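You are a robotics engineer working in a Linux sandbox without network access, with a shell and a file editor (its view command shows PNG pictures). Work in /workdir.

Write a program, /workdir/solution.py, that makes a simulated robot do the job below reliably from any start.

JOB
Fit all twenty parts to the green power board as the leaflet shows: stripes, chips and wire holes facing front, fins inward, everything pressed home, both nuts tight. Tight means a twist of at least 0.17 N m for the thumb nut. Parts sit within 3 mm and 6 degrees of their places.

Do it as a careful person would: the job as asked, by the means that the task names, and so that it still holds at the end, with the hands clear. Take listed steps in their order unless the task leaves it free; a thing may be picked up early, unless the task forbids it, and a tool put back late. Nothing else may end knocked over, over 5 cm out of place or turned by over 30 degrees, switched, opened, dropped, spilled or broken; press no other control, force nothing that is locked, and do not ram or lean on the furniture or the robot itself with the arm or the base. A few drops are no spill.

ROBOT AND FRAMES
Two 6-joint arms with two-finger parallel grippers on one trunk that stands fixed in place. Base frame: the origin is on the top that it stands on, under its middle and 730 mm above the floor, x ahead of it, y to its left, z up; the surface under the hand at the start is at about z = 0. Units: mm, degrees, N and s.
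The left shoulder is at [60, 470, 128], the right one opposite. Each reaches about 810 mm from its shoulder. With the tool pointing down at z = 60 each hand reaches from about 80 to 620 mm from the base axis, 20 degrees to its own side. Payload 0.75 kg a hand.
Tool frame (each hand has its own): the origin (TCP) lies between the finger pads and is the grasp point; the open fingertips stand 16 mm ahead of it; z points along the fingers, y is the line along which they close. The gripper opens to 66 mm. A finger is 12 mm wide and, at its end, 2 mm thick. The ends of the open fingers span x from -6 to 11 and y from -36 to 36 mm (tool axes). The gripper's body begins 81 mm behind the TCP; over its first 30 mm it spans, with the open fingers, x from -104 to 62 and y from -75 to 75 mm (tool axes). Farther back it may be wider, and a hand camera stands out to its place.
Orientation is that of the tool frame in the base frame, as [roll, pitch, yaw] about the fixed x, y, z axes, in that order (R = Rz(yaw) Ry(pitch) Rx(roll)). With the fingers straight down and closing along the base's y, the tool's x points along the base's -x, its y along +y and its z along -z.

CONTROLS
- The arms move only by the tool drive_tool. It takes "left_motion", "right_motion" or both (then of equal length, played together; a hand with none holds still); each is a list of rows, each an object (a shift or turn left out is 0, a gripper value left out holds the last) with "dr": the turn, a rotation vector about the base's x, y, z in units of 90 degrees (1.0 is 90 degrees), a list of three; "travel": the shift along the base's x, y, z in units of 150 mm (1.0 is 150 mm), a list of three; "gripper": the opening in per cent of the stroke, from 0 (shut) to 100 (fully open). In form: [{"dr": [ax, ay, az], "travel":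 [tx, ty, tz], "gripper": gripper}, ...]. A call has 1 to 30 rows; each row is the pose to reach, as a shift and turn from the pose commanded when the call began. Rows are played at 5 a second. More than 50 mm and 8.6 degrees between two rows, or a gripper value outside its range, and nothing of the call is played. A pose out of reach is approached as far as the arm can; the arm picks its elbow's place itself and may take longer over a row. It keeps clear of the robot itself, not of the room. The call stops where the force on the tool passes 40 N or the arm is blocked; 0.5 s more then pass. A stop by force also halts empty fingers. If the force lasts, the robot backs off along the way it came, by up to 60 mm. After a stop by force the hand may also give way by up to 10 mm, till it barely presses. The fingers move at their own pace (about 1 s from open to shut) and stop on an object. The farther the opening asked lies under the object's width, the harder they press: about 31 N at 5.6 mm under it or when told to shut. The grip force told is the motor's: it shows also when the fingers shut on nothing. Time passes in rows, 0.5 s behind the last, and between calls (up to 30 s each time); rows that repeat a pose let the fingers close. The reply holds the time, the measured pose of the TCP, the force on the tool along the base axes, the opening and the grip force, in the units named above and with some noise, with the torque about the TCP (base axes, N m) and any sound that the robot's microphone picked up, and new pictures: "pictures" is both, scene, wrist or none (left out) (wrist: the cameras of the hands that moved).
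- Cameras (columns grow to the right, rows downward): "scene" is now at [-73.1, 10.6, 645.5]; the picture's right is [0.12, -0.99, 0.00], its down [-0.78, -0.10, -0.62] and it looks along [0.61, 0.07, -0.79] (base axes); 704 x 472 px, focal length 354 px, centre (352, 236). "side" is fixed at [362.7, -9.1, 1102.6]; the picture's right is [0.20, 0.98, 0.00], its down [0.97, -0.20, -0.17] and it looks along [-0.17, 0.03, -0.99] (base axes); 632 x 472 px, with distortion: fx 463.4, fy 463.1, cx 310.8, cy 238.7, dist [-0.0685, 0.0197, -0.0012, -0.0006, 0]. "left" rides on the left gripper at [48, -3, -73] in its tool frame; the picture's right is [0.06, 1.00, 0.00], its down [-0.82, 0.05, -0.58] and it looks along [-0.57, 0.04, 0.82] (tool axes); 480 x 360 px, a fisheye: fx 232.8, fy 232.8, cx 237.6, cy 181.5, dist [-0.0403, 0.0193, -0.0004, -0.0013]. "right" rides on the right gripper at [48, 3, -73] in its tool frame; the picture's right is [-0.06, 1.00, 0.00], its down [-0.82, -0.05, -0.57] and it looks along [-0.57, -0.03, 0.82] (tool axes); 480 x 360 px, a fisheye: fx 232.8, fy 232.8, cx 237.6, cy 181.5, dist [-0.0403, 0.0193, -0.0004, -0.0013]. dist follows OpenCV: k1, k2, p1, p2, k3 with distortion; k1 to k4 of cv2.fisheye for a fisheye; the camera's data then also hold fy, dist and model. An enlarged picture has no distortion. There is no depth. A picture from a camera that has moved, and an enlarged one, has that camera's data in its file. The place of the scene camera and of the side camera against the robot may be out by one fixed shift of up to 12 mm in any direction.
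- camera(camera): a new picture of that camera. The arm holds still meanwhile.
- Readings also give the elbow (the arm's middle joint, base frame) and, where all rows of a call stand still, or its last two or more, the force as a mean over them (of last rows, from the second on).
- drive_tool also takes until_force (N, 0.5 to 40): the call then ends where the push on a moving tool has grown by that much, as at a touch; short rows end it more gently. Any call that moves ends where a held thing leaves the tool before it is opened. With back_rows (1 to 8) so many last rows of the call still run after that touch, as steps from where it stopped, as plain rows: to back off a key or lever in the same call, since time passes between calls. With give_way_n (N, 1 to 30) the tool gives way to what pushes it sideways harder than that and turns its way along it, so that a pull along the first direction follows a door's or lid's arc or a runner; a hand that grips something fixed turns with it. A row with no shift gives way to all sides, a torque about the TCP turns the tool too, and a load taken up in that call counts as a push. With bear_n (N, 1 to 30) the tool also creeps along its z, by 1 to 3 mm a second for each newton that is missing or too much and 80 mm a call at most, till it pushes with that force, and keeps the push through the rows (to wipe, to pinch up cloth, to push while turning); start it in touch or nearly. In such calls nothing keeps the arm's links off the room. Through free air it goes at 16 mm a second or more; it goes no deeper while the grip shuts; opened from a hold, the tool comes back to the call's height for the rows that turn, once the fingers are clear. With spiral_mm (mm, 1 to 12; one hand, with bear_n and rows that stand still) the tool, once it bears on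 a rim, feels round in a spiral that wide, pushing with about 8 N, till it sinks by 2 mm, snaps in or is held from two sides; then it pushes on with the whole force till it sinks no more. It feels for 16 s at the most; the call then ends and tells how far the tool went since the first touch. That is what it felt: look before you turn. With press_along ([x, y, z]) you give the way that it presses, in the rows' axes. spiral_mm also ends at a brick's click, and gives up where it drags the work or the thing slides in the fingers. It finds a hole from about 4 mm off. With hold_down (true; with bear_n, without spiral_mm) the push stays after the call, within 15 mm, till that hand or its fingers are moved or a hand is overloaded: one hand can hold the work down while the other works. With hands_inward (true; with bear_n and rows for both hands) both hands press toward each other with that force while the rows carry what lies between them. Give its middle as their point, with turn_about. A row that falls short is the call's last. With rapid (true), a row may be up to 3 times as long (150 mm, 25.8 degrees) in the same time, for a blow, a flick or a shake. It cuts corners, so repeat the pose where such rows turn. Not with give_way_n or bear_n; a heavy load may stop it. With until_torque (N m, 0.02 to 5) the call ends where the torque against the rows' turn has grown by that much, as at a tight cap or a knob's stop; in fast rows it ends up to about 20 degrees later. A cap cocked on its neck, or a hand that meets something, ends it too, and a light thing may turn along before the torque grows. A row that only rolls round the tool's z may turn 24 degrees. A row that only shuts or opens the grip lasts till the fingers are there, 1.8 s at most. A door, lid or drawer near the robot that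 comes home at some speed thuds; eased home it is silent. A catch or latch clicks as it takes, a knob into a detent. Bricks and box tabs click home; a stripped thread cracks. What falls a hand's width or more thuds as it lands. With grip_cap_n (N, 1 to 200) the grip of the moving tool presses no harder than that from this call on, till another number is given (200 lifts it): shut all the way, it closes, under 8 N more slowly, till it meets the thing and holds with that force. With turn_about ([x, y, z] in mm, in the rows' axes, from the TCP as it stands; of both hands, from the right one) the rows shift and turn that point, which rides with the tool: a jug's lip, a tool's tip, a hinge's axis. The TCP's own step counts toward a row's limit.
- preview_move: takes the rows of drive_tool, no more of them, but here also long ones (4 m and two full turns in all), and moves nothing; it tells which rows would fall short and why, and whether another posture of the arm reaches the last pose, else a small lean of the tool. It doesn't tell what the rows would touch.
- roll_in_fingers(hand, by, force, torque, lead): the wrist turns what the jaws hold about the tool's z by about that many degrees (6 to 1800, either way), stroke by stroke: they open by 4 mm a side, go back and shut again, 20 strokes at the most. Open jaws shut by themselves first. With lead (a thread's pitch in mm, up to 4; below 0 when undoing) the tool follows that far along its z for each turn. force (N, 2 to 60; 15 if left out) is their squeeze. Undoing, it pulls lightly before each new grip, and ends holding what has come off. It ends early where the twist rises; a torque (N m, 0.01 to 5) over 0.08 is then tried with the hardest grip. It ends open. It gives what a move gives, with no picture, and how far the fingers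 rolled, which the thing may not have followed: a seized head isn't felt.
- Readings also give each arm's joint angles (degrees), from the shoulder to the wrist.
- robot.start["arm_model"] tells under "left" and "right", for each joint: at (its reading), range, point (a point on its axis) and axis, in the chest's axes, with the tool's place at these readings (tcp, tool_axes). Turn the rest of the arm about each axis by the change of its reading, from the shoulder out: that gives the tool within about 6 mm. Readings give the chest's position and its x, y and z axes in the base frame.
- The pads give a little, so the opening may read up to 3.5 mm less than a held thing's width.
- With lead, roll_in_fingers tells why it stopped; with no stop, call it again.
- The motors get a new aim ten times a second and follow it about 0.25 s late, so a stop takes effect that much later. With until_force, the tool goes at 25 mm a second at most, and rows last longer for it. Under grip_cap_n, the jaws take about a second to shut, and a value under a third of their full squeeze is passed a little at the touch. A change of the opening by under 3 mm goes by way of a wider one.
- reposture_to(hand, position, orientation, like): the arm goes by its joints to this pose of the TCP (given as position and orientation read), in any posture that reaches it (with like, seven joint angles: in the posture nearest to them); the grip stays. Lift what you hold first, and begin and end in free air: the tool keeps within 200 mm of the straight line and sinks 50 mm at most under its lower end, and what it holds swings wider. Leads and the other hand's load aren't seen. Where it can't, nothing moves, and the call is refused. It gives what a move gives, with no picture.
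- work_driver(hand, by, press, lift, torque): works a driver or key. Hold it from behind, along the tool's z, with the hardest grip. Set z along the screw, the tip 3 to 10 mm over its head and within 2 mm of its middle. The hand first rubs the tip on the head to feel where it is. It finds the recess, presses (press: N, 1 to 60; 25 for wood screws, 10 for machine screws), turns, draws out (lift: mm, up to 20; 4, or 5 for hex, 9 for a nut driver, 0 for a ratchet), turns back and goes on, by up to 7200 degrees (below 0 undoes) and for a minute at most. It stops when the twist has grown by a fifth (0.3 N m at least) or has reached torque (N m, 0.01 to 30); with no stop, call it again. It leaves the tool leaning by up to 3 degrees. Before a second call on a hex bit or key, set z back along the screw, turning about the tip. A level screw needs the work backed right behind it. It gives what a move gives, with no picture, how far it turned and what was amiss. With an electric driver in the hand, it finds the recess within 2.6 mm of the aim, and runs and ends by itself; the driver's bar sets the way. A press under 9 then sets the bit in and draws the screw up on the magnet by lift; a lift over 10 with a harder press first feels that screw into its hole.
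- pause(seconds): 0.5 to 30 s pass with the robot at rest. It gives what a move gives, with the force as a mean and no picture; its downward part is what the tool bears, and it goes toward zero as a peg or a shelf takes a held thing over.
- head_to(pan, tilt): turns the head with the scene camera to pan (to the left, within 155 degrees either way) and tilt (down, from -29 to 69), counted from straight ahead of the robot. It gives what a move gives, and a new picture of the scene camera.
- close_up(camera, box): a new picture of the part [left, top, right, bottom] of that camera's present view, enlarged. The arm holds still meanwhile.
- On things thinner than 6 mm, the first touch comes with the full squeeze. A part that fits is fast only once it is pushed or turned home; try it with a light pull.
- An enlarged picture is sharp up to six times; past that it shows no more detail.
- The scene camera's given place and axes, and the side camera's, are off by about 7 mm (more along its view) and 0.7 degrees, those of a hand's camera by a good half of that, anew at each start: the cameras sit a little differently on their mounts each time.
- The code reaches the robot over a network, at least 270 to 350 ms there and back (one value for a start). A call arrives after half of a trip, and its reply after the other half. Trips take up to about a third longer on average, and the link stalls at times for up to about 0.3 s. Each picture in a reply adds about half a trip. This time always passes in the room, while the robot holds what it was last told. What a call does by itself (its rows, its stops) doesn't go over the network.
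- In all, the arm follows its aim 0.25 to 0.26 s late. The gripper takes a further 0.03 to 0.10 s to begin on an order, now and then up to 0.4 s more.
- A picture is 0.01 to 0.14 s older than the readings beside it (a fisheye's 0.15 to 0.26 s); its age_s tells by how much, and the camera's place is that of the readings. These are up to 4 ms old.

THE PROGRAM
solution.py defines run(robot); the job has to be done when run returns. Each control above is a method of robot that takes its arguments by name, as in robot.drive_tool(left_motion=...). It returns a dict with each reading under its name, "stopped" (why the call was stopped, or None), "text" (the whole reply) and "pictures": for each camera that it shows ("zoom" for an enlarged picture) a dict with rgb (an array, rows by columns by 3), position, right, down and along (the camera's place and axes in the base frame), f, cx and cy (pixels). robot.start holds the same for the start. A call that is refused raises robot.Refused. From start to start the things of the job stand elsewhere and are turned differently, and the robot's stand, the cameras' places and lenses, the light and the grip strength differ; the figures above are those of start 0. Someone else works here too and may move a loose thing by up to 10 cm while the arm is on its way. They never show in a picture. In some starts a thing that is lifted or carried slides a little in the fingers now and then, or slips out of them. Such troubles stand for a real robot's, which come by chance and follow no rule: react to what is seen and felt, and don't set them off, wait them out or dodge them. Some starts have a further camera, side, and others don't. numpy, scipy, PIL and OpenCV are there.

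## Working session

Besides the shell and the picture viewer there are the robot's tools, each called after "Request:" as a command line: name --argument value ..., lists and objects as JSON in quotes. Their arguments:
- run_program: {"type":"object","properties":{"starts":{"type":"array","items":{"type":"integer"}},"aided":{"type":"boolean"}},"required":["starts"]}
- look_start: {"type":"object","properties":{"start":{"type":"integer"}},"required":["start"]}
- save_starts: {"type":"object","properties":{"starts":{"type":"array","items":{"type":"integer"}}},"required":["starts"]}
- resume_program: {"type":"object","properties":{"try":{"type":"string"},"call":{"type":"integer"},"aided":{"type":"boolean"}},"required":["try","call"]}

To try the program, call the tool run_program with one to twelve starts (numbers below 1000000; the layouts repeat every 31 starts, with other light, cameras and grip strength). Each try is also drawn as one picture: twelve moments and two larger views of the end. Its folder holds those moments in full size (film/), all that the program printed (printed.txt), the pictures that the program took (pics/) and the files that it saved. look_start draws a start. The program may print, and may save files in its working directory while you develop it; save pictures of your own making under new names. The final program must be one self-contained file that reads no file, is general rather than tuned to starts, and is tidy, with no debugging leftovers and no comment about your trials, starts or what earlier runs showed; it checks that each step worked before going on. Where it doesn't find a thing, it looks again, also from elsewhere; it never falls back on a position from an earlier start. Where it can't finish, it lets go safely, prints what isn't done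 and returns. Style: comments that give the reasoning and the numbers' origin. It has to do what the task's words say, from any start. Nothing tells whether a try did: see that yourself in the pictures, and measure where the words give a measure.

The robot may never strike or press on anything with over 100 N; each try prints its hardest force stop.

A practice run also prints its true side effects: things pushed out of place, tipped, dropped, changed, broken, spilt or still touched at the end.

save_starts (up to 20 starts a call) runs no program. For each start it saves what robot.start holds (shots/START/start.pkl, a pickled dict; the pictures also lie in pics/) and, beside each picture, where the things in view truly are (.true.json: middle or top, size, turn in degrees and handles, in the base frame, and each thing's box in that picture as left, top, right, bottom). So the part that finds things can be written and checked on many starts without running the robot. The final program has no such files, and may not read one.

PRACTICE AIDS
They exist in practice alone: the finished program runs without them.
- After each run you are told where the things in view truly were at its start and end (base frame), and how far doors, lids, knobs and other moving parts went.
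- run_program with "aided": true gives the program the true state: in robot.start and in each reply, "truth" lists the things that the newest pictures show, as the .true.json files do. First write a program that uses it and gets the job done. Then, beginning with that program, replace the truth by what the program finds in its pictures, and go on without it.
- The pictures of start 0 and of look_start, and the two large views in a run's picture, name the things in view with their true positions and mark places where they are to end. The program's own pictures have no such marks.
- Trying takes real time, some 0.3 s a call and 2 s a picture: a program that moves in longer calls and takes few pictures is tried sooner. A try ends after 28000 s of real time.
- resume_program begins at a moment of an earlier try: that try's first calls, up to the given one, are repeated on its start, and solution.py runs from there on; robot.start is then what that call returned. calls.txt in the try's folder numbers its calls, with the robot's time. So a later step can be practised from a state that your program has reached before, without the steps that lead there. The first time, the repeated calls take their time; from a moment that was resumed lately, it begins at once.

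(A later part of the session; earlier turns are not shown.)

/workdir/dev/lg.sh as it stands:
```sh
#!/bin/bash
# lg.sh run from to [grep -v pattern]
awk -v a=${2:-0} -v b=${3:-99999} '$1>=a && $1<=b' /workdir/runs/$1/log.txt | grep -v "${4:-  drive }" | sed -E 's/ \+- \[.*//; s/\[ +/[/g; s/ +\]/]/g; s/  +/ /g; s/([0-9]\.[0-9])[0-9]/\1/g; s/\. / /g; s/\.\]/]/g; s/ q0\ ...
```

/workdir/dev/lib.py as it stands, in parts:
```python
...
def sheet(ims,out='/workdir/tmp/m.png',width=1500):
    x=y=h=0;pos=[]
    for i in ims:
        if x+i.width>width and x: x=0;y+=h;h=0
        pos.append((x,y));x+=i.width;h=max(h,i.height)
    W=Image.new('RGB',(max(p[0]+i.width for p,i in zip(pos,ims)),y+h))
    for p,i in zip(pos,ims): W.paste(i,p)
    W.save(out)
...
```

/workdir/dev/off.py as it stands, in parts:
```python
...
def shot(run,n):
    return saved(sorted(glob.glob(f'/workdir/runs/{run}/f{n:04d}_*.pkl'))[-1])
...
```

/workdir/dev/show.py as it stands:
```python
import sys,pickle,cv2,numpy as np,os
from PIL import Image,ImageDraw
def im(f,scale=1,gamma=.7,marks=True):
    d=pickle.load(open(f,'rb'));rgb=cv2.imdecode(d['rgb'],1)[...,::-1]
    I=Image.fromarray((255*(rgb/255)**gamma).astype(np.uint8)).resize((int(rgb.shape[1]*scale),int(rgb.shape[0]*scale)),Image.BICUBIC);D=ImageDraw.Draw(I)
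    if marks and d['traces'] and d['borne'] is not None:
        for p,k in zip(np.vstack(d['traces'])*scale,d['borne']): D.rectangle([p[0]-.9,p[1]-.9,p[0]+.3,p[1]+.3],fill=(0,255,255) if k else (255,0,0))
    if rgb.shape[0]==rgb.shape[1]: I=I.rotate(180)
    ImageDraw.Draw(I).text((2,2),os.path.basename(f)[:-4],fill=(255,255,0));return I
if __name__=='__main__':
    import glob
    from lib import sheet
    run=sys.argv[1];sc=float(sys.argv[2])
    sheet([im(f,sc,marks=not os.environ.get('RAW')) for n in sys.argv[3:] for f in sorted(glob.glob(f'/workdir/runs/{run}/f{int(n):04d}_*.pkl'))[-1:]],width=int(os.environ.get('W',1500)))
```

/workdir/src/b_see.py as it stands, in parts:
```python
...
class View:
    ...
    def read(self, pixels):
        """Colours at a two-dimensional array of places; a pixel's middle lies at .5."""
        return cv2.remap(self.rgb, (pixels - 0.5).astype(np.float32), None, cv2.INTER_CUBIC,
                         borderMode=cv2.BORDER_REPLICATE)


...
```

```bash
cd /workdir && W=170 dev/lg.sh 036_start41 236 275 "drive\|moved\|bearings" | head -24; grep -h "SITS rear" runs/036*/log.txt | sort -k9 | cut -c1-100 | awk '{print}' | head -14; echo; W=170 dev/lg.sh 036_start37 180 330 "drive\|moved\|bearings\|fit part" | head -70
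```

```text
236 362s fit part q.8 157 [0.6 0.3 1.7 0.4 -0.1 0.8] 
236 362s fit part q.8 157 [0.6 0.3 -2.6 0.8 -0.2 0.0] 
236 362s RESULT ring choke q.8 [0.6 0.3 2.3 0.8 -0.2 0.0]
236 362s TROUBLE ring choke it does not sit right
240 368s fit search q.9 560 [-0.0 -0.0 -0.2 0.0 0.0 -0] 
242 368s fit search q.9 561 [-0.1 -0.4 -0.0 0.0 -0.0 0.1] 
245 368s SPOTS [[451.0, -40.0, 22.0]]
246 368s fit guess q.7 292 [0.9 -0.1 -0.3 0.3 -0.6 0.3] 
249 382s likeliest [0]
249 382s fit found q.8 271 [-0.0 0 -0.1 -0.0 0.1 0.0] [0.5 222.0 447.1 -43.9 38.8 -0.0 0 1]
253 391s fit guess q.2 233 [-4.6 2.8 0.3 1.5 -9.6 -12.1] 
257 398s fit guess q.2 330 [-2.4 1.4 0.7 -17.1 -0.6 5.6] 
262 406s fit guess q.4 217 [-4.7 -0.5 1.8 -0.8 2.6 -0.2] 
265 415s likeliest [0]
265 415s fit found q.2 168 [-0.0 -0.3 0.1 -0.2 -0.3 0.0] [0.3 88.1 249.0 -50.4 24.2 -0 0 -1]
265 415s fit guess q.2 230 [-0.1 -0.6 1.7 2.4 -0.3 -0.8] 
269 429s fit guess q.6 199 [-3.0 -3.5 -1.6 12.2 0.5 13.8] 
272 437s likeliest [0]
272 437s fit found q.5 233 [-0 0.0 -0.1 0.0 -0.0 0] [0.3 95.0 241.1 -52.1 24.3 -0.1 0.6 -0.7]
324 484s   SITS rear heat sink q0.89 [-0.2  -0.61  0.64 -0.24  0.53  0.08]
563 990s   SITS rear heat sink q0.86 [-0.49  0.28  0.53  0.35  0.1  -0.1 ]
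335 506s   SITS rear heat sink q0.82 [-0.77  0.34  0.87  0.61 -1.06 -0.11]
315 477s   SITS rear heat sink q0.97 [-0.73  0.45  0.4   0.25 -1.23  0.01]
323 480s   SITS rear heat sink q0.90 [-0.85  0.52  1.24  0.34 -3.01 -0.25]
457 743s   SITS rear heat sink q0.89 [-0.57  0.69  0.41  0.44  0.83 -0.18]
322 498s   SITS rear heat sink q0.90 [-0.45 -0.13  0.35  0.49  0.53 -0.13]
322 466s   SITS rear heat sink q0.83 [-0.39 -0.19  0.46  0.35 -0.27 -0.21]
340 521s   SITS rear heat sink q0.89 [-0.35 -0.27  0.67  0.51 -0.45 -0.21]
342 487s   SITS rear heat sink q0.90 [-0.43 -0.31  1.11 -0.51 -0.32 -0.12]
324 463s   SITS rear heat sink q0.91 [-0.35 -0.47  3.99  3.43  0.41 -0.55]
327 470s   SITS rear heat sink q0.90 [-0.45 -0.56  4.17  3.49  0.84 -0.58]
326 492s   SITS rear heat sink q0.90 [ 0.2  -0.42  0.59  0.29 -0.57 -0.12]

183 278s RESULT terminal block q.9 [-0.4 0.2 1.5 -0.8 -0.1 -0.5]
183 278s GRIP fuse [('right', 0.4, 9.6, [0, 0, -4, 0, 0, 90])]
184 284s repos r 0 {'hand': 'right', 'position': [239.3842898037904, -99.1275191475649, 82.3686450841824], 'orientation': [179.951223967782, 1.462215072296976, 179.370160
192 297s shut [0.2 -0.1 2.3 -0.5 -0.0 -0.0] width 9.6 9.0
194 299s fit stayed q.9 276 [-0.0 -0.2 -0.5 0.0 0.0 0.1] 
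199 305s hold [-2.9 0.0 1.8 0.5 -6.4 0.4]
202 308s hold [-3.1 -0.0 2.2 0.8 -6.6 0.5]
204 312s sink [-0.3 -0.4 1.9 -0.2 0.1 0.0] [-2.3 -5.9 2.7]
205 313s sink [-0.1 0.4 0.6 -0.0 -0.0 0.0] [-0.5 -0.3 7]
206 315s pressed 12 -1.804643329790309 [-0.1 -3.0 15.3] 
207 317s pressed 18 -6.74368148776949 [1.3 0.0 15.6] 
208 319s pressed 25 -6.97380067294 [2.0 2.7 26.8] 
208 319s RETRY
211 321s hold [0.2 -0.1 -8.3 0.8 2.1 0.0]
214 324s hold [0.1 -0.1 -8.2 0.8 1.9 -0.0]
219 332s sink [-0.2 0.3 6.1 -0 -0.0 0.0] [1.3 2.3 3.5]
220 333s sink [-0.1 1.0 4.1 0.3 -0.1 -0] [0.1 0 8.5]
221 335s pressed 12 3.123474627613297 [-0.5 -2.2 21.7] 
222 337s pressed 18 3.119634060462153 [0.9 0.5 25.9] 
223 339s pressed 25 3.07257452773221 [2.8 7 39.0] 
223 339s RETRY
226 341s hold [0.2 -0.1 -9.2 0.8 3.8 -0.0]
230 345s hold [0.2 -0.1 -9.3 0.8 3.8 -0.0]
232 349s sink [0.1 0.3 6.1 -0.0 -0.0 0.0] [0.9 0 3.6]
233 350s sink [0.3 0.8 4.4 0.3 -0.1 0.0] [0.7 2.1 16.2]
234 352s pressed 12 4.46256432607442 [0.1 1.9 24.0] 
235 354s pressed 18 4.53893530783529 [1.3 4.5 26.8] 
236 356s pressed 25 4.58284214522444 [1.9 6.5 32.7] 
236 356s RETRY
239 358s hold [0.2 -0.0 -9.3 0.9 3.9 0.0]
242 360s hold [0.1 -0.1 -9.3 0.9 3.6 0.0]
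246 367s sink [0.0 -0.0 5.0 0.2 0.2 -0] [1.3 2.1 6.2]
247 368s sink [0.0 0.2 4.4 0.2 -0.0 -0.1] [0.3 -0.2 18.6]
248 370s pressed 12 4.42913102175059 [1.3 3.6 23.6] 
249 372s pressed 18 4.474155422141686 [2 3.4 29.2] 
250 374s pressed 25 4.333011683975915 [2.0 5.7 40.4] 
250 374s RETRY
251 376s TROUBLE fuse it would not go in
252 377s repos r 0 {'hand': 'right', 'position': [232.163079162106, -40.3957835967978, 58.3489423118234], 'orientation': [-179.0078562915819, 2.794400003831114, -90.70809
261 395s fit search q.9 525 [-0.0 0.0 -0.3 0.0 0 0.0] 
263 395s fit search q.9 534 [-0.1 -0.0 -0.0 -0.0 -0.1 -0.0] 
266 395s SPOTS [[138.0, -49.0, 0.0], [346.0, -86.0, 44.0]]
268 395s fit guess q.6 106 [-0.2 0.3 -0.2 0.0 -0.3 -3.4] 
271 406s likeliest [0]
271 406s fit found q.8 119 [0.0 0.0 -0.0 0.1 0 0.2] [0.6 81.9 133.9 -47.8 3.6 -0.9 -0.0 0.1]
271 406s FOUND fuse stray [133.9 -47.8 3.6 -61.5 60.8 68.3]
271 406s GRIP fuse [('right', 4.8, 10, [0, 0, -4, -127, -127, 0]), ('left', 3.1, 9.6, [0, 0, -4, 0, 0, -90])]
282 451s shut [0.0 -0.5 -0.1 0.3 0.0 0.0] width 10 0.0
283 453s TROUBLE fuse the fingers did not get it
288 463s fit search q.9 524 [-0.0 -0.0 -0.3 0.0 0 0] 
290 463s fit search q.8 544 [0.0 -0.0 -0.0 -0.0 -0.1 0.0] 
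293 463s SPOTS [[138.0, -47.0, 0.0], [346.0, -86.0, 44.0]]
295 463s fit guess q.7 110 [-0.2 -0.1 -0.3 0.3 -0.4 -3.6] 
298 475s likeliest [0]
298 475s fit found q.8 125 [-0.2 -0.0 0.2 0.0 -0 0.0] [0.7 99.2 133.2 -46.5 7.0 0.8 0.0 -0.5]
298 475s FOUND fuse stray [133.2 -46.5 7.0 90.2 -96 47.0]
298 475s GRIP fuse [('left', 6.5, 9.6, [0, 0, -4, 0, 0, -90])]
309 505s shut [-0.4 -2.5 0.4 0.5 -0.2 -0.4] width 9.6 9.0
315 516s hold [0.6 -0.0 -0.5 0.1 1.2 -0.2]
319 520s hold [0.5 -0 -0.3 0.2 0.7 -0.2]
322 526s sink [-0.2 1.4 4.7 0.3 0 0.0] [3.2 -9.4 8.9]
323 527s sink [-0.0 0.9 3.0 -0.2 -0.0 0.0] [1.3 -1.1 9.5]
324 529s pressed 12 -2.662542057033285 [3.3 -10.3 16.4] snap
328 535s RESULT fuse q.8 [-0.0 0.5 1.3 -0.5 -0.1 -0.2]
```

```bash
cd /workdir/dev && python - <<'E'
from show import *
from lib import sheet
import glob
L=[('036_start37',199),('036_start37',202),('036_start37',211),('036_start41',249),('036_start37',271),('036_start37',281)]
sheet([im(sorted(glob.glob(f'/workdir/runs/{r}/f{n:04d}_*.pkl')or glob.glob(f'/workdir/runs/{r}/f{n-1:04d}_*.pkl') or glob.glob(f'/workdir/runs/{r}/f{n-2:04d}_*.pkl'))[-1],1.0) for r,n in L],width=1500)
E
cd ..; W=200 dev/lg.sh 036_start37 184 208 xxxx | grep -v "fit bear" | cut -c1-130
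```

```text
184 284s repos r 0 {'hand': 'right', 'position': [239.3842898037904, -99.1275191475649, 82.3686450841824], 'orientation': [179.951
185 286s drive r 5 [237.9, -101.8, 130.9] F [-0.3, 0.1, -5.5] o 32.0 0.1 
185 286s moved [1 -0.5 -1 0.0 0.1 0.0] sag [0.2 1.1 0.4 -0.0 -0.1 0.0] 
186 290s drive r 14 [286.7, -223.1, 127.1] F [3.7, 5.9, -0.2] o 24.1 0.1 
186 290s moved [1.9 0.1 -1.1 -0.1 0.1 0.1] sag [0.1 0.6 0.5 -0.0 -0.1 0.0] far
187 291s drive r 4 [284.8, -223.6, 71.5] F [0.9, 0.1, 3.2] o 24.1 0.1 
187 291s moved [0.7 1.0 0.1 0.0 -0.0 -0.3] sag [0.1 0.6 0.5 -0.0 -0.2 0.2] 
188 291s fit part q.9 60 [0.0 0.1 -0.0 -0.0 -0 0.0] 
189 294s drive r 4 [285.4, -223.6, 47.5] F [1.8, 0.6, 3.1] o 24.1 0.1 
189 294s moved [0.1 -0.7 -0.4 -0.1 0.0 0] sag [0.1 0.7 0.5 -0.1 -0.2 0.2] 
190 294s fit part q.8 69 [0.0 0.1 -0.0 -0 0 0.0] 
191 296s drive r 2 [285.2, -222.7, 38.0] F [0.1, 0.6, 4.0] o 24.1 0.1 
191 296s moved [0.4 -0.5 -0.4 0.3 -0.1 -0.0] sag [0.1 0.8 0.5 0.0 -0.2 0.0] 
192 297s drive r 1 [284.7, -223.3, 36.1] F [0.4, 1.6, 6.1] o 9.0 23.3 
192 297s shut [0.2 -0.1 2.3 -0.5 -0.0 -0.0] width 9.6 9.0
193 299s drive r 6 [285.6, -224.7, 60.2] F [0.9, 0.6, -4.5] o 9.0 23.2 
193 299s moved [-0.8 -0.8 -0.8 0.2 0.2 -0.2] sag [0.1 0.8 0.5 0.0 -0.2 0.0] 
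194 299s fit stayed q.9 276 [-0.0 -0.2 -0.5 0.0 0.0 0.1] 
195 301s drive r 5 [288.0, -224.8, 131.8] F [-0.1, 0.6, -4.9] o 9.0 23.0 
195 301s moved [1.1 -1.2 -0.6 0.1 0.4 -0.2] sag [0.1 1.1 0.2 0.0 -0.0 0.1] 
196 304s drive r 8 [235.7, -44.6, 128.5] F [-3.5, -9.3, -2.1] o 9.0 22.8 
196 304s moved [-1.3 -3.5 -0.2 -0.0 0.1 -0.1] sag [0.0 1.0 0.5 0.0 -0.1 -0.0] far
197 305s drive r 4 [233.1, -43.5, 74.2] F [0.2, 1.4, 2.6] o 9.0 22.8 
197 305s moved [-0.4 -1.6 1.6 -0.0 -0.1 -0.2] sag [-0.0 0.9 0.5 0.0 -0.1 -0] 
199 305s fit part q.5 211 [0.0 -0.0 0.1 0.0 -0.1 0.0] 
199 305s fit part q.5 179 [-2.9 -0.0 4.2 0.5 -6.4 0.4] 
199 305s hold [-2.9 0.0 1.8 0.5 -6.4 0.4]
200 308s drive r 3 [234.1, -43.9, 62.4] F [-2.2, -9.5, -0.6] o 9.0 23.1 
200 308s moved [-1.2 -0.7 0.5 -0.0 -0.0 -0.2] sag [-0.1 0.8 0.6 0.0 -0.1 0.0] 
202 308s fit part q.5 185 [-0.1 0 0.3 0.2 -0.2 0.1] 
202 308s hold [-3.1 -0.0 2.2 0.8 -6.6 0.5]
203 311s drive r 2 [232.8, -41.9, 56.3] F [-3.1, -8.6, -1.2] o 9.0 23.8 
203 311s moved [0.7 0.1 -1.1 -0.2 -0.0 0.0] sag [-0.0 0.9 0.6 -0.0 -0.2 0.1] 
204 312s drive r 3 [232.6, -42.9, 48.4] F [-2.3, -5.9, 2.7] o 9.0 22.9 
204 312s moved [-0.2 0.3 -0.9 0.1 0.2 0.0] sag [-0.0 0.9 0.6 -0.0 -0.2 0.1] 
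204 312s sink [-0.3 -0.4 1.9 -0.2 0.1 0.0] [-2.3 -5.9 2.7]
205 313s drive r 2 [232.7, -42.0, 47.1] F [-0.5, -0.3, 7.0] o 9.0 23.7 
205 313s moved [0.3 0.2 1.7 -0.0 0.0 0.0] sag [-0.0 0.9 0.6 -0.0 -0.2 0.1] 
205 313s sink [-0.1 0.4 0.6 -0.0 -0.0 0.0] [-0.5 -0.3 7]
206 315s drive r 6 [232.7, -41.8, 44.6] F [-0.6, -4.2, 14.6] o 9.0 23.2 
206 315s pressed 12 -1.804643329790309 [-0.1 -3.0 15.3] 
207 317s drive r 4 [232.5, -42.4, 39.6] F [0.9, -1.6, 15.7] o 9.0 23.4 
207 317s pressed 18 -6.74368148776949 [1.3 0.0 15.6] 
208 319s drive r 5 [232.7, -42.4, 39.4] F [2.8, 3.7, 26.3] o 8.1 23.1 
208 319s pressed 25 -6.97380067294 [2.0 2.7 26.8] 
208 319s RETRY
```

View /workdir/tmp/m.png

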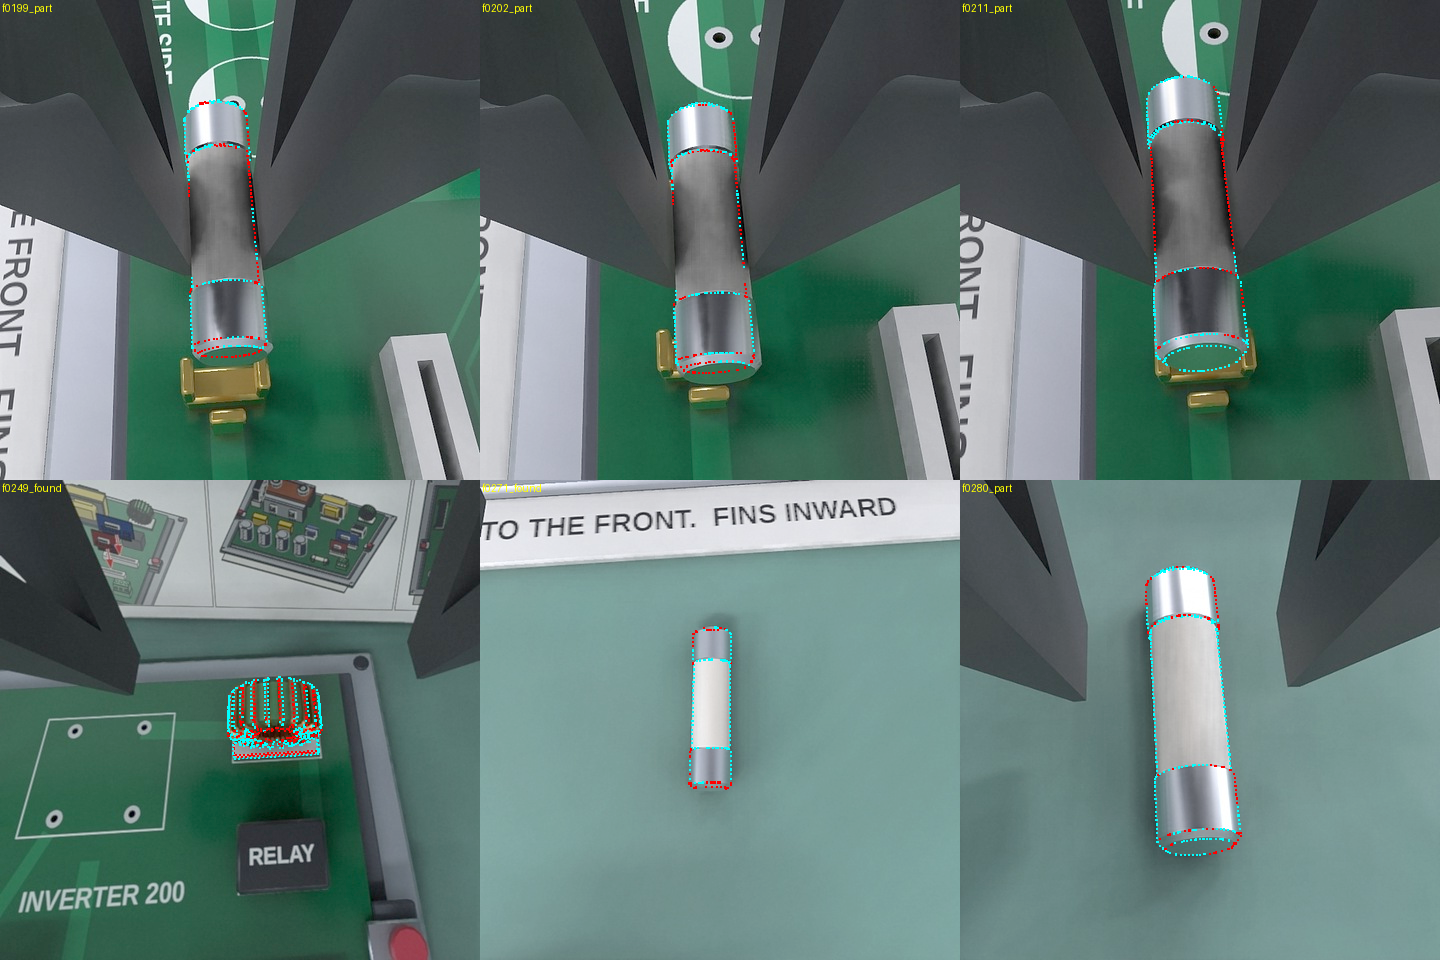

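```bash
cd /workdir && W=190 dev/lg.sh 036_start42 325 590 "drive\|moved\|bearings\|search\|likeliest\|repos" | head -80
```

```text
326 494s fit part q.9 267 [-0.0 0.2 -0.2 0.1 0.0 0.0] 
328 497s fit part q.9 267 [0.0 -0.0 0.0 -0.0 0.0 0.0] 
330 500s shut [0.3 0.3 1.4 -0.1 -0.0 -0.0] width 24 23.4
332 503s fit stayed q.9 330 [-0.4 -0.1 -0.1 0.1 -0.0 0.0] 
333 506s TROUBLE rear heat sink it slipped out of the fingers
342 511s SPOTS [[384.0, 441.0, 16.0]]
343 511s fit guess q.5 224 [0.3 -2.4 -2.0 -4.4 -0.9 -3.1] 
346 521s fit found q.6 136 [0.2 -0.3 -0.4 0.1 -0.1 -0.0] [0.6 199.4 368.3 438.8 29.9 -0.4 0.0 0.8]
346 521s FOUND rear heat sink stray [378.8 438.7 15.3 -43.6 0.6 174.4]
346 521s GRIP rear heat sink [('left', 5.5, 24, [0, 0, 24, -6, -6, -90])]
350 532s fit part q.7 325 [0.8 -0.3 -4.8 0.9 0.0 0.5] 
355 539s fit part q.7 281 [4.4 1.5 -1.4 -1.0 2.6 0.2] 
356 542s TROUBLE rear heat sink the hand met something
366 550s SPOTS [[385.0, 442.0, 18.0]]
367 550s fit guess q.4 251 [-0.3 3.6 -0.7 -1.7 5.0 4.2] 
370 560s fit found q.6 190 [0.0 -0.7 -0.0 -1.0 1.5 -0.4] [0.4 192.5 367.0 443.6 31 0.9 0.0 0.1]
380 573s fit guess q.2 216 [1.0 0.6 -1.4 -14.6 -8 1.5] 
396 594s fit guess q.5 311 [-3.7 0.4 -2.3 -4.2 -4.9 3.6] 
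399 600s fit found q.9 31 [-0.1 0.1 0.1 -0.0 -0.0 -0.0] [0.8 53.7 194.5 -9.9 14.7 -0.7 -0.0 -0.7]
399 600s FOUND rear heat sink stray [183.5 -9.3 28.9 0.1 134.1 -2.7]
399 600s GRIP rear heat sink [('right', 16.9, 24, [0, -38, 17, -127, -127, 0]), ('left', 0.0, 24, [0, 0, 24, 0, 0, -90])]
404 621s fit part q.5 136 [4.1 -0.5 2.2 -1.4 -0.1 -2.0] 
405 621s fit part q.6 146 [3.0 -10.9 3.6 0.0 -0.2 -0.6] 
408 625s fit part q.5 138 [-1 -3.1 0.2 -0.7 -0.2 -0.6] 
409 625s fit part q.6 124 [1.6 -2.6 -3.5 -1.4 0.6 -1.2] 
413 633s shut [-0.4 -2.0 0.3 0.2 -0.2 -0.2] width 24 0.0
414 634s TROUBLE rear heat sink the fingers did not get it
423 642s SPOTS [[385.0, 442.0, 18.0]]
424 642s fit guess q.4 257 [0.5 1.2 -2.2 -0.7 5.1 5.7] 
427 652s fit found q.6 207 [-0.1 0.0 0.0 -0 0.3 0.0] [0.5 195.5 360.0 442.4 34.0 0.9 0.0 -0.1]
427 652s FOUND rear heat sink stray [342.1 442.2 33.6 -134.2 -1.0 -119.7]
427 652s GRIP rear heat sink [('left', 1.9, 41.6, [0, 0, 21, 69, 69, 69]), None]
431 665s fit part q.5 449 [-0.8 -0.0 -1.4 0.4 -3.6 0.1] 
432 665s fit part q.5 452 [-0.8 -0.0 -1.3 0.4 -2.4 0.1] 
435 669s fit part q.6 468 [0.0 -0.0 0.5 0.2 -3.1 0.0] 
437 674s shut [-0.1 -0.3 -0.4 0.0 0.0 0.0] width 41.6 41.4
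438 676s TROUBLE rear heat sink it has to be gripped anew
452 694s SPOTS [[123.0, 53.0, 0.0]]
453 694s fit guess q.6 382 [-0.7 -1.1 8.8 2.2 -1.0 -0.2] 
456 706s fit found q.5 246 [0.0 -0.1 0.4 -0.3 0.0 0.1] [0.5 180.7 136.5 45.9 38.5 0.8 0.4 -0.0]
463 718s fit guess q.0 306 [-1.2 -0.2 -0.0 5.4 -0.2 5.3] 
470 728s fit guess q.1 229 [-2.4 1.5 -0.0 -7.0 -4.5 -3.7] 
480 742s fit guess q.7 178 [5.1 1.8 -0.3 -1.1 17.0 0.0] 
484 754s fit found q.6 73 [0.0 -0.0 -0.0 0.0 0.1 0.1] [0.7 73.0 200.8 -6.8 23.0 -0.2 0 -0.9]
484 754s FOUND rear heat sink stray [199.8 -6.9 40.9 0.1 168.6 0.4]
484 754s GRIP rear heat sink [('right', 5.2, 24, [0, 0, 17, -127, -127, 0]), ('left', 0.0, 24, [0, 0, 24, 0, 0, -90])]
489 771s fit part q.6 175 [-0.1 1.3 3.9 -0.9 0.9 0.1] 
490 771s fit part q.5 139 [7.9 12.7 4.1 -0.7 -1.3 -0.9] 
490 771s TROUBLE rear heat sink it is not where it was
499 779s SPOTS [[123.0, 53.0, 0.0]]
500 779s fit guess q.4 337 [-1.6 2.5 0.3 -19.0 15.9 -0.1] 
503 791s fit found q.7 211 [0.8 -0.3 -0.8 -0.3 1.1 0.0] [0.5 166.0 136.1 48.5 31.1 -0.0 0.0 1]
503 791s FOUND rear heat sink stray [135.9 44.9 13.5 -2.2 3.1 89.5]
503 791s GRIP rear heat sink [('left', 0.3, 24, [0, 0, 24, 0, 0, -90])]
507 798s fit part q.5 306 [0.4 2.8 4.8 -0.7 3.9 0.5] 
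508 798s fit part q.7 330 [0.5 1.5 -12.7 1.3 3.4 0.3] 
511 802s fit part q.6 332 [-0.2 4.2 -2.8 0.2 -2.8 0.1] 
514 807s TROUBLE rear heat sink the fingers did not get down to it
523 814s SPOTS [[124.0, 55.0, 0.0]]
524 814s fit guess q.1 175 [1.8 0.3 0.3 -3.4 -9.4 -4.5] 
528 826s fit guess q.6 286 [-3.6 2.6 -1.9 -1.6 7.3 -1.1] 
531 832s fit found q.8 107 [-1.6 -0.1 -1.1 0.1 -0.4 0.3] [0.5 126.4 195.4 -13.1 14.1 -0.7 -0.0 0.7]
540 854s fit guess q.7 181 [5.9 2.5 0.7 1.6 13.7 -0.1] 
544 866s fit found q.9 85 [-0.0 -0.1 -0.0 0.1 0.1 0.0] [0.6 82.0 194.6 -12.0 30.4 -0.6 -0 -0.7]
544 866s FOUND rear heat sink stray [184.8 -12.0 45.5 0.0 138.9 -0.2]
544 866s GRIP rear heat sink [('right', 5.0, 24, [0, 0, 21, -127, -127, 0]), ('left', 1.4, 24, [0, 0, 24, 0, 0, -90])]
550 887s fit part q.6 134 [-2.4 -3.9 -3.9 0.6 1.2 0.1] 
551 887s fit part q.4 176 [-5.4 10.0 0.4 -0.5 0.9 -0.6] 
551 887s TROUBLE rear heat sink it is not where it was
560 896s SPOTS [[124.0, 55.0, 0.0]]
561 896s fit guess q.2 165 [1.9 4.2 1.1 -1.9 6.8 -8.2] 
568 910s fit guess q.6 160 [5.3 -1.3 0.5 4.1 -15.3 -0.7] 
572 922s fit found q.7 141 [0 0.1 0.0 -0.0 0.0 0.0] [0.5 132.9 186.0 9.9 39.3 -0.1 0 -0.9]
572 922s FOUND rear heat sink stray [186.6 9.9 57.2 0.2 173.9 0.1]
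572 922s GRIP rear heat sink [('right', 0.8, 24, [0, 0, 23, -127, -127, 0]), ('left', 2.3, 24, [0, 0, 24, 0, 0, -90])]
577 940s fit part q.4 160 [2.6 0.5 -0.8 -0.9 -0.2 -0.8] 
578 940s fit part q.7 271 [14.6 4.5 -12.6 1.2 -2.2 0.2] 
581 944s fit part q.7 167 [2 1.7 0.2 2.4 0.0 0.1] 
584 950s shut [0.8 0.0 1.0 -0.0 0.2 -0.1] width 24 0.0
585 952s TROUBLE rear heat sink the fingers did not get it
```

```bash
cd /workdir/dev && W=1500 python show.py 036_start42 0.75 343 346 350 355 370 399 432 453 456 503 508 572
```

```text
(no output)
```

View /workdir/tmp/m.png

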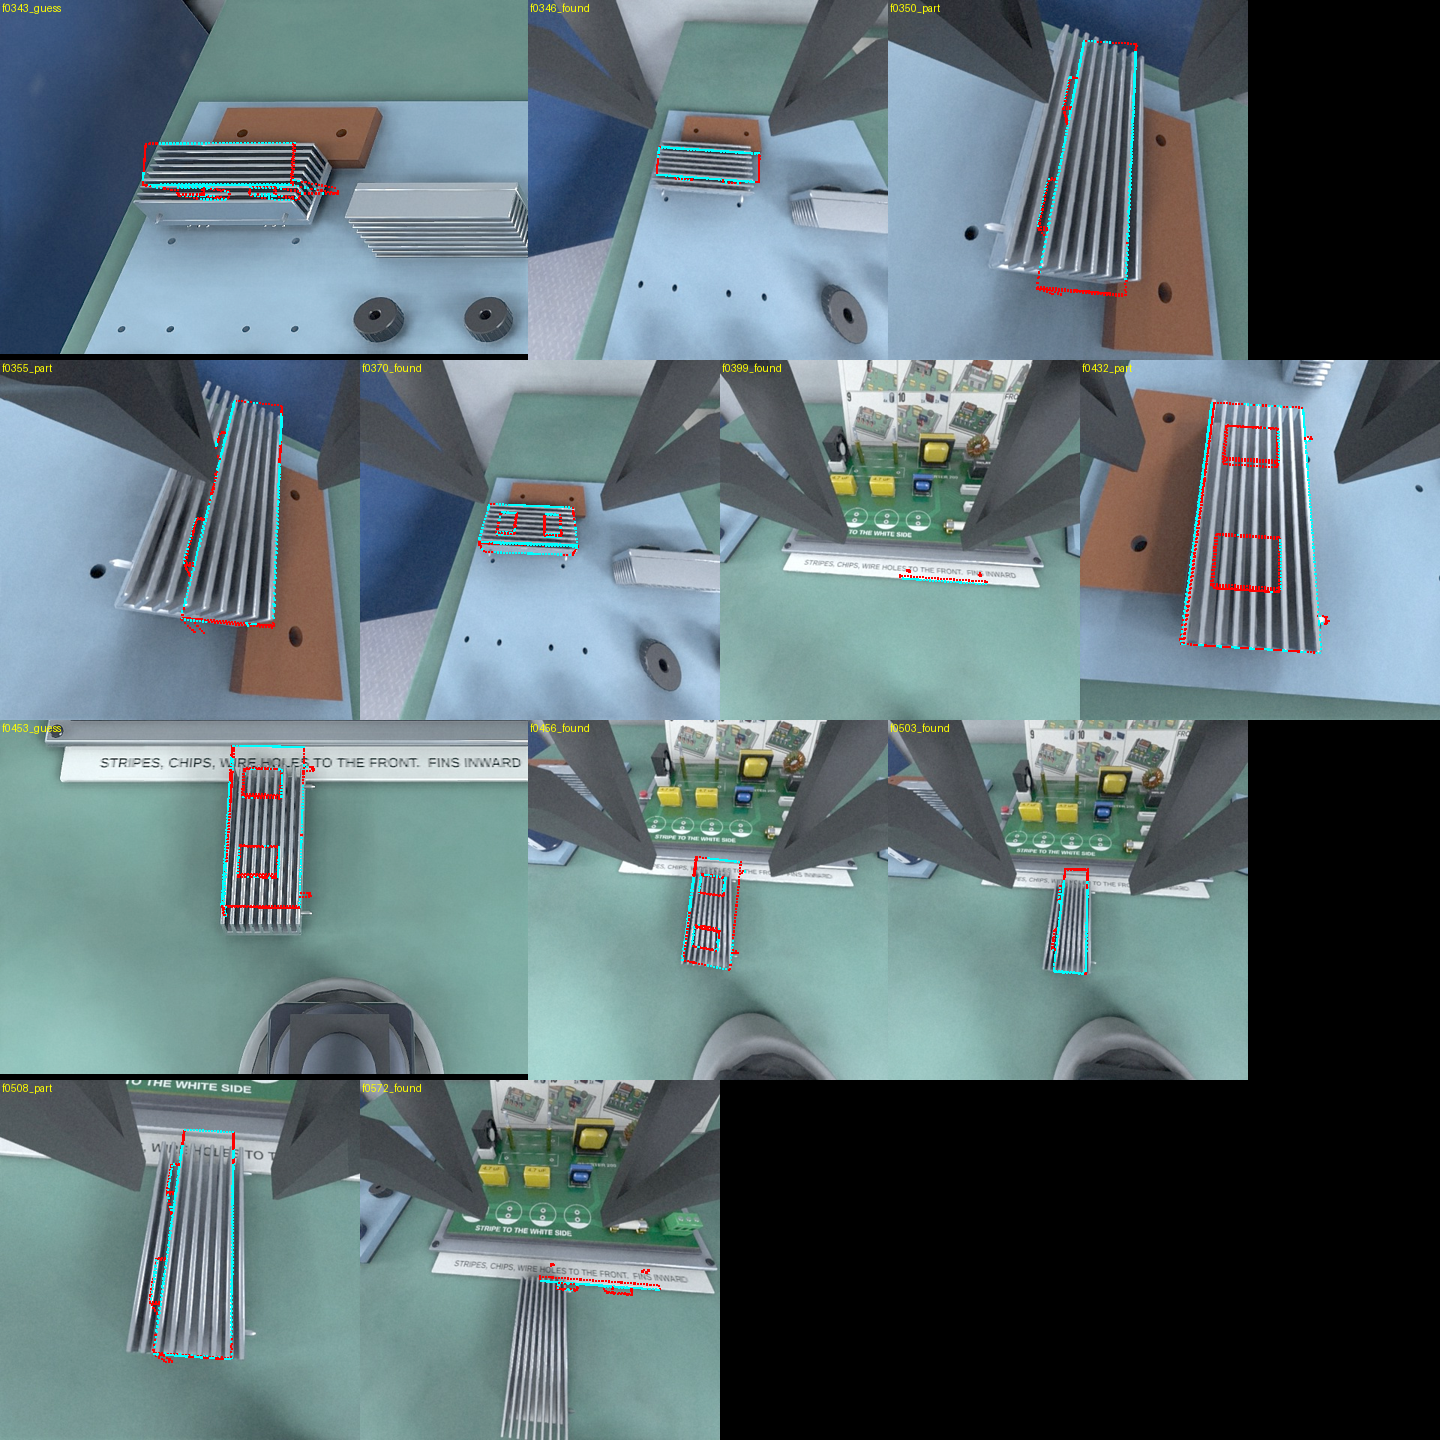

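```bash
cd /workdir/dev && cat lib.py; python - <<'E'
from off import *
import json
v=shot('036_start42',432); from PIL import Image
a=Image.fromarray(v.raw).rotate(180).resize((900,900),Image.BICUBIC)
fs=sorted(glob.glob('/workdir/runs/036_start33/f*_part.pkl'))
L=open('/workdir/runs/036_start33/log.txt').read().split('\n')
i=[k for k,l in enumerate(L) if 'GRIP front heat' in l][0]
n=[int(l.split()[0]) for l in L[i:] if ' hold ' in l][0]
b=Image.fromarray(shot('036_start33',n).raw).rotate(180).resize((900,900),Image.BICUBIC)
sheet([a,b],width=1800)
E
```

```text
import json, os, sys, pickle, glob
import numpy as np
from PIL import Image, ImageDraw
PF='/workdir/dev/params.json'
PV=json.load(open(PF)) if os.path.exists(PF) else {}
USED={}
def P(n,d):
    USED[n]=d
    return PV.get(n,d)
for _f in ('a_geo','b_see','c_models'):
    exec(compile(open(f'/workdir/src/{_f}.py').read(),f'/workdir/src/{_f}.py','exec'))
np.set_printoptions(precision=2,suppress=True,linewidth=160)
def saveP(): json.dump({k:round(float(v),3) for k,v in PV.items()},open(PF,'w'),indent=0,sort_keys=True)
def pic(path):
    path=path.replace('.png','')
    c=json.load(open(path+'.json')); c['rgb']=np.array(Image.open(path+'.png').convert('RGB'))
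    return c
def view(path,T=None):
    c=pic(path); v=View(c,camera_pose(c) if T is None else T); v.name=os.path.basename(path); v.pic=c; return v
def overlay(v,things,others=[],scale=2,gamma=0.7,crop=False,rot=False):
    t=Trace(v,things,others,spacing=3,most=5000)
    im=Image.fromarray((255*(v.pic['rgb']/255)**gamma).astype(np.uint8)).resize(tuple(int(x) for x in v.size*scale),Image.BICUBIC)
    d=ImageDraw.Draw(im)
    if len(t.points):
        o,w=t.measure(5); ok=(w*(np.abs(o)<1.2)).max(1)>0.25
        for p,k in zip(t.pixels*scale,ok): d.rectangle([p[0]-.9,p[1]-.9,p[0]+.4,p[1]+.4],fill=(0,255,255) if k else (255,0,0))
        if crop:
            a=t.pixels.min(0)*scale-25;b=t.pixels.max(0)*scale+25; im=im.crop((*a.astype(int),*b.astype(int)))
    if rot: im=im.rotate(180)
    ImageDraw.Draw(im).text((2,2),v.name,fill=(255,255,0))
    return im
def sheet(ims,out='/workdir/tmp/m.png',width=1500):
    x=y=h=0;pos=[]
    for i in ims:
        if x+i.width>width and x: x=0;y+=h;h=0
        pos.append((x,y));x+=i.width;h=max(h,i.height)
    W=Image.new('RGB',(max(p[0]+i.width for p,i in zip(pos,ims)),y+h))
    for p,i in zip(pos,ims): W.paste(i,p)
    W.save(out)
def bundle(obs,free,iters=(6,4,3,2,1.5,1,1,.8,.8),psig=1.5,verbose=True):
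    """obs: dicts(view, make (-> solids, world frame), others, group (shared camera step), sigma, pivot)."""
    groups=[]
    for o in obs:
        if o['group'] not in groups: groups.append(o['group'])
    G=len(groups); n=len(free); acc={g:np.zeros(6) for g in groups}
    p0=np.array([PV.get(k,USED[k]) for k in free],float)
    for k,v in zip(free,p0): PV[k]=v
    for blur in iters:
        cache={}
        for o in obs:
            m=o['make']
            if m not in cache:
                sh=Shape(m()); D=[]
                for k in free:
                    PV[k]+=.01; D.append((np.vstack([s.points for s in m()])-sh.points)/.01); PV[k]-=.01
                cache[m]=(sh,np.array(D).reshape(n,-1,3))
        rows=[];offs=[];wts=[]
        for o in obs:
            sh,D=cache[o['make']]; v=o['view']; T=o.get('T',np.eye(4))
            t=Trace(v,[(sh,T)],o.get('others',[]),most=o.get('most',1500))
            if len(t.points)<10: continue
            J=np.zeros((len(t.points),6*G+n)); g=groups.index(o['group'])
            J[:,6*g:6*g+6]=t.slopes(o['pivot'])
            e=t.source[0][t.edge]
            for j in range(n):
                d=(D[j][e[:,0]]*(1-t.share[:,None])+D[j][e[:,1]]*t.share[:,None])@T[:3,:3].T
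                J[:,6*G+j]=((v.project(t.points+.01*d)-t.pixels)*t.normals).sum(1)/.01
            sc=o.get('scale',1)
            a,b=t.measure(int(max(5,4*max(iters))),folds=blur<.9);rows.append(J/sc);offs.append(a/sc);wts.append(b)
        J=np.vstack(rows);a=np.vstack(offs);b=np.vstack(wts)
        sig=np.r_[np.concatenate([next(o['sigma'] for o in obs if o['group']==g) for g in groups]),np.full(n,psig)]
        cen=-np.r_[np.concatenate([acc[g] for g in groups]),np.array([PV[k] for k in free])-p0]
        x=np.zeros(len(sig))
        for _ in range(8):
            gap=a-(J@x)[:,None]; pull=b*np.exp(-.5*(gap/blur)**2); tot=pull.sum(1)+.15
            H=(J*(.3*pull.sum(1)/tot/blur**2)[:,None]).T@J+np.diag(sig**-2.)
            x=x+np.linalg.solve(H,J.T@(.3*(pull*gap).sum(1)/tot/blur**2)-(x-cen)/sig**2)
        for o in obs:
            g=groups.index(o['group']); M=o['pivot']@step(x[6*g:6*g+6])@inv(o['pivot']); o['view'].T=inv(M)@o['view'].T
        for i,g in enumerate(groups): acc[g]+=x[6*i:6*i+6]
        for j,k in enumerate(free): PV[k]+=x[6*G+j]
    sd=np.sqrt(np.diag(inv(H)))[6*G:]
    if verbose: print('  '.join(f'{k}={PV[k]:.2f}({s:.2f})' for k,s in zip(free,sd)))
def readpose(c):
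    h=c['hand'];r=c['read']
    T=np.eye(4);T[:3,:3]=Rotation.from_euler('xyz',r[h+'_orientation'],degrees=True).as_matrix();T[:3,3]=r[h+'_position'];return T
def toolview(path):
    v=view(path); v.T=inv(readpose(v.pic))@v.T; v.open=v.pic['read'][v.pic['hand']+'_opening']; return v
def tri(items):
    A=np.zeros((3,3));b=np.zeros(3)
    for o,d in items:
        M=np.eye(3)-np.outer(d,d);A+=M;b+=M@o
    X=np.linalg.solve(A,b); return X,max(norm(np.cross(X-o,d)) for o,d in items)
```

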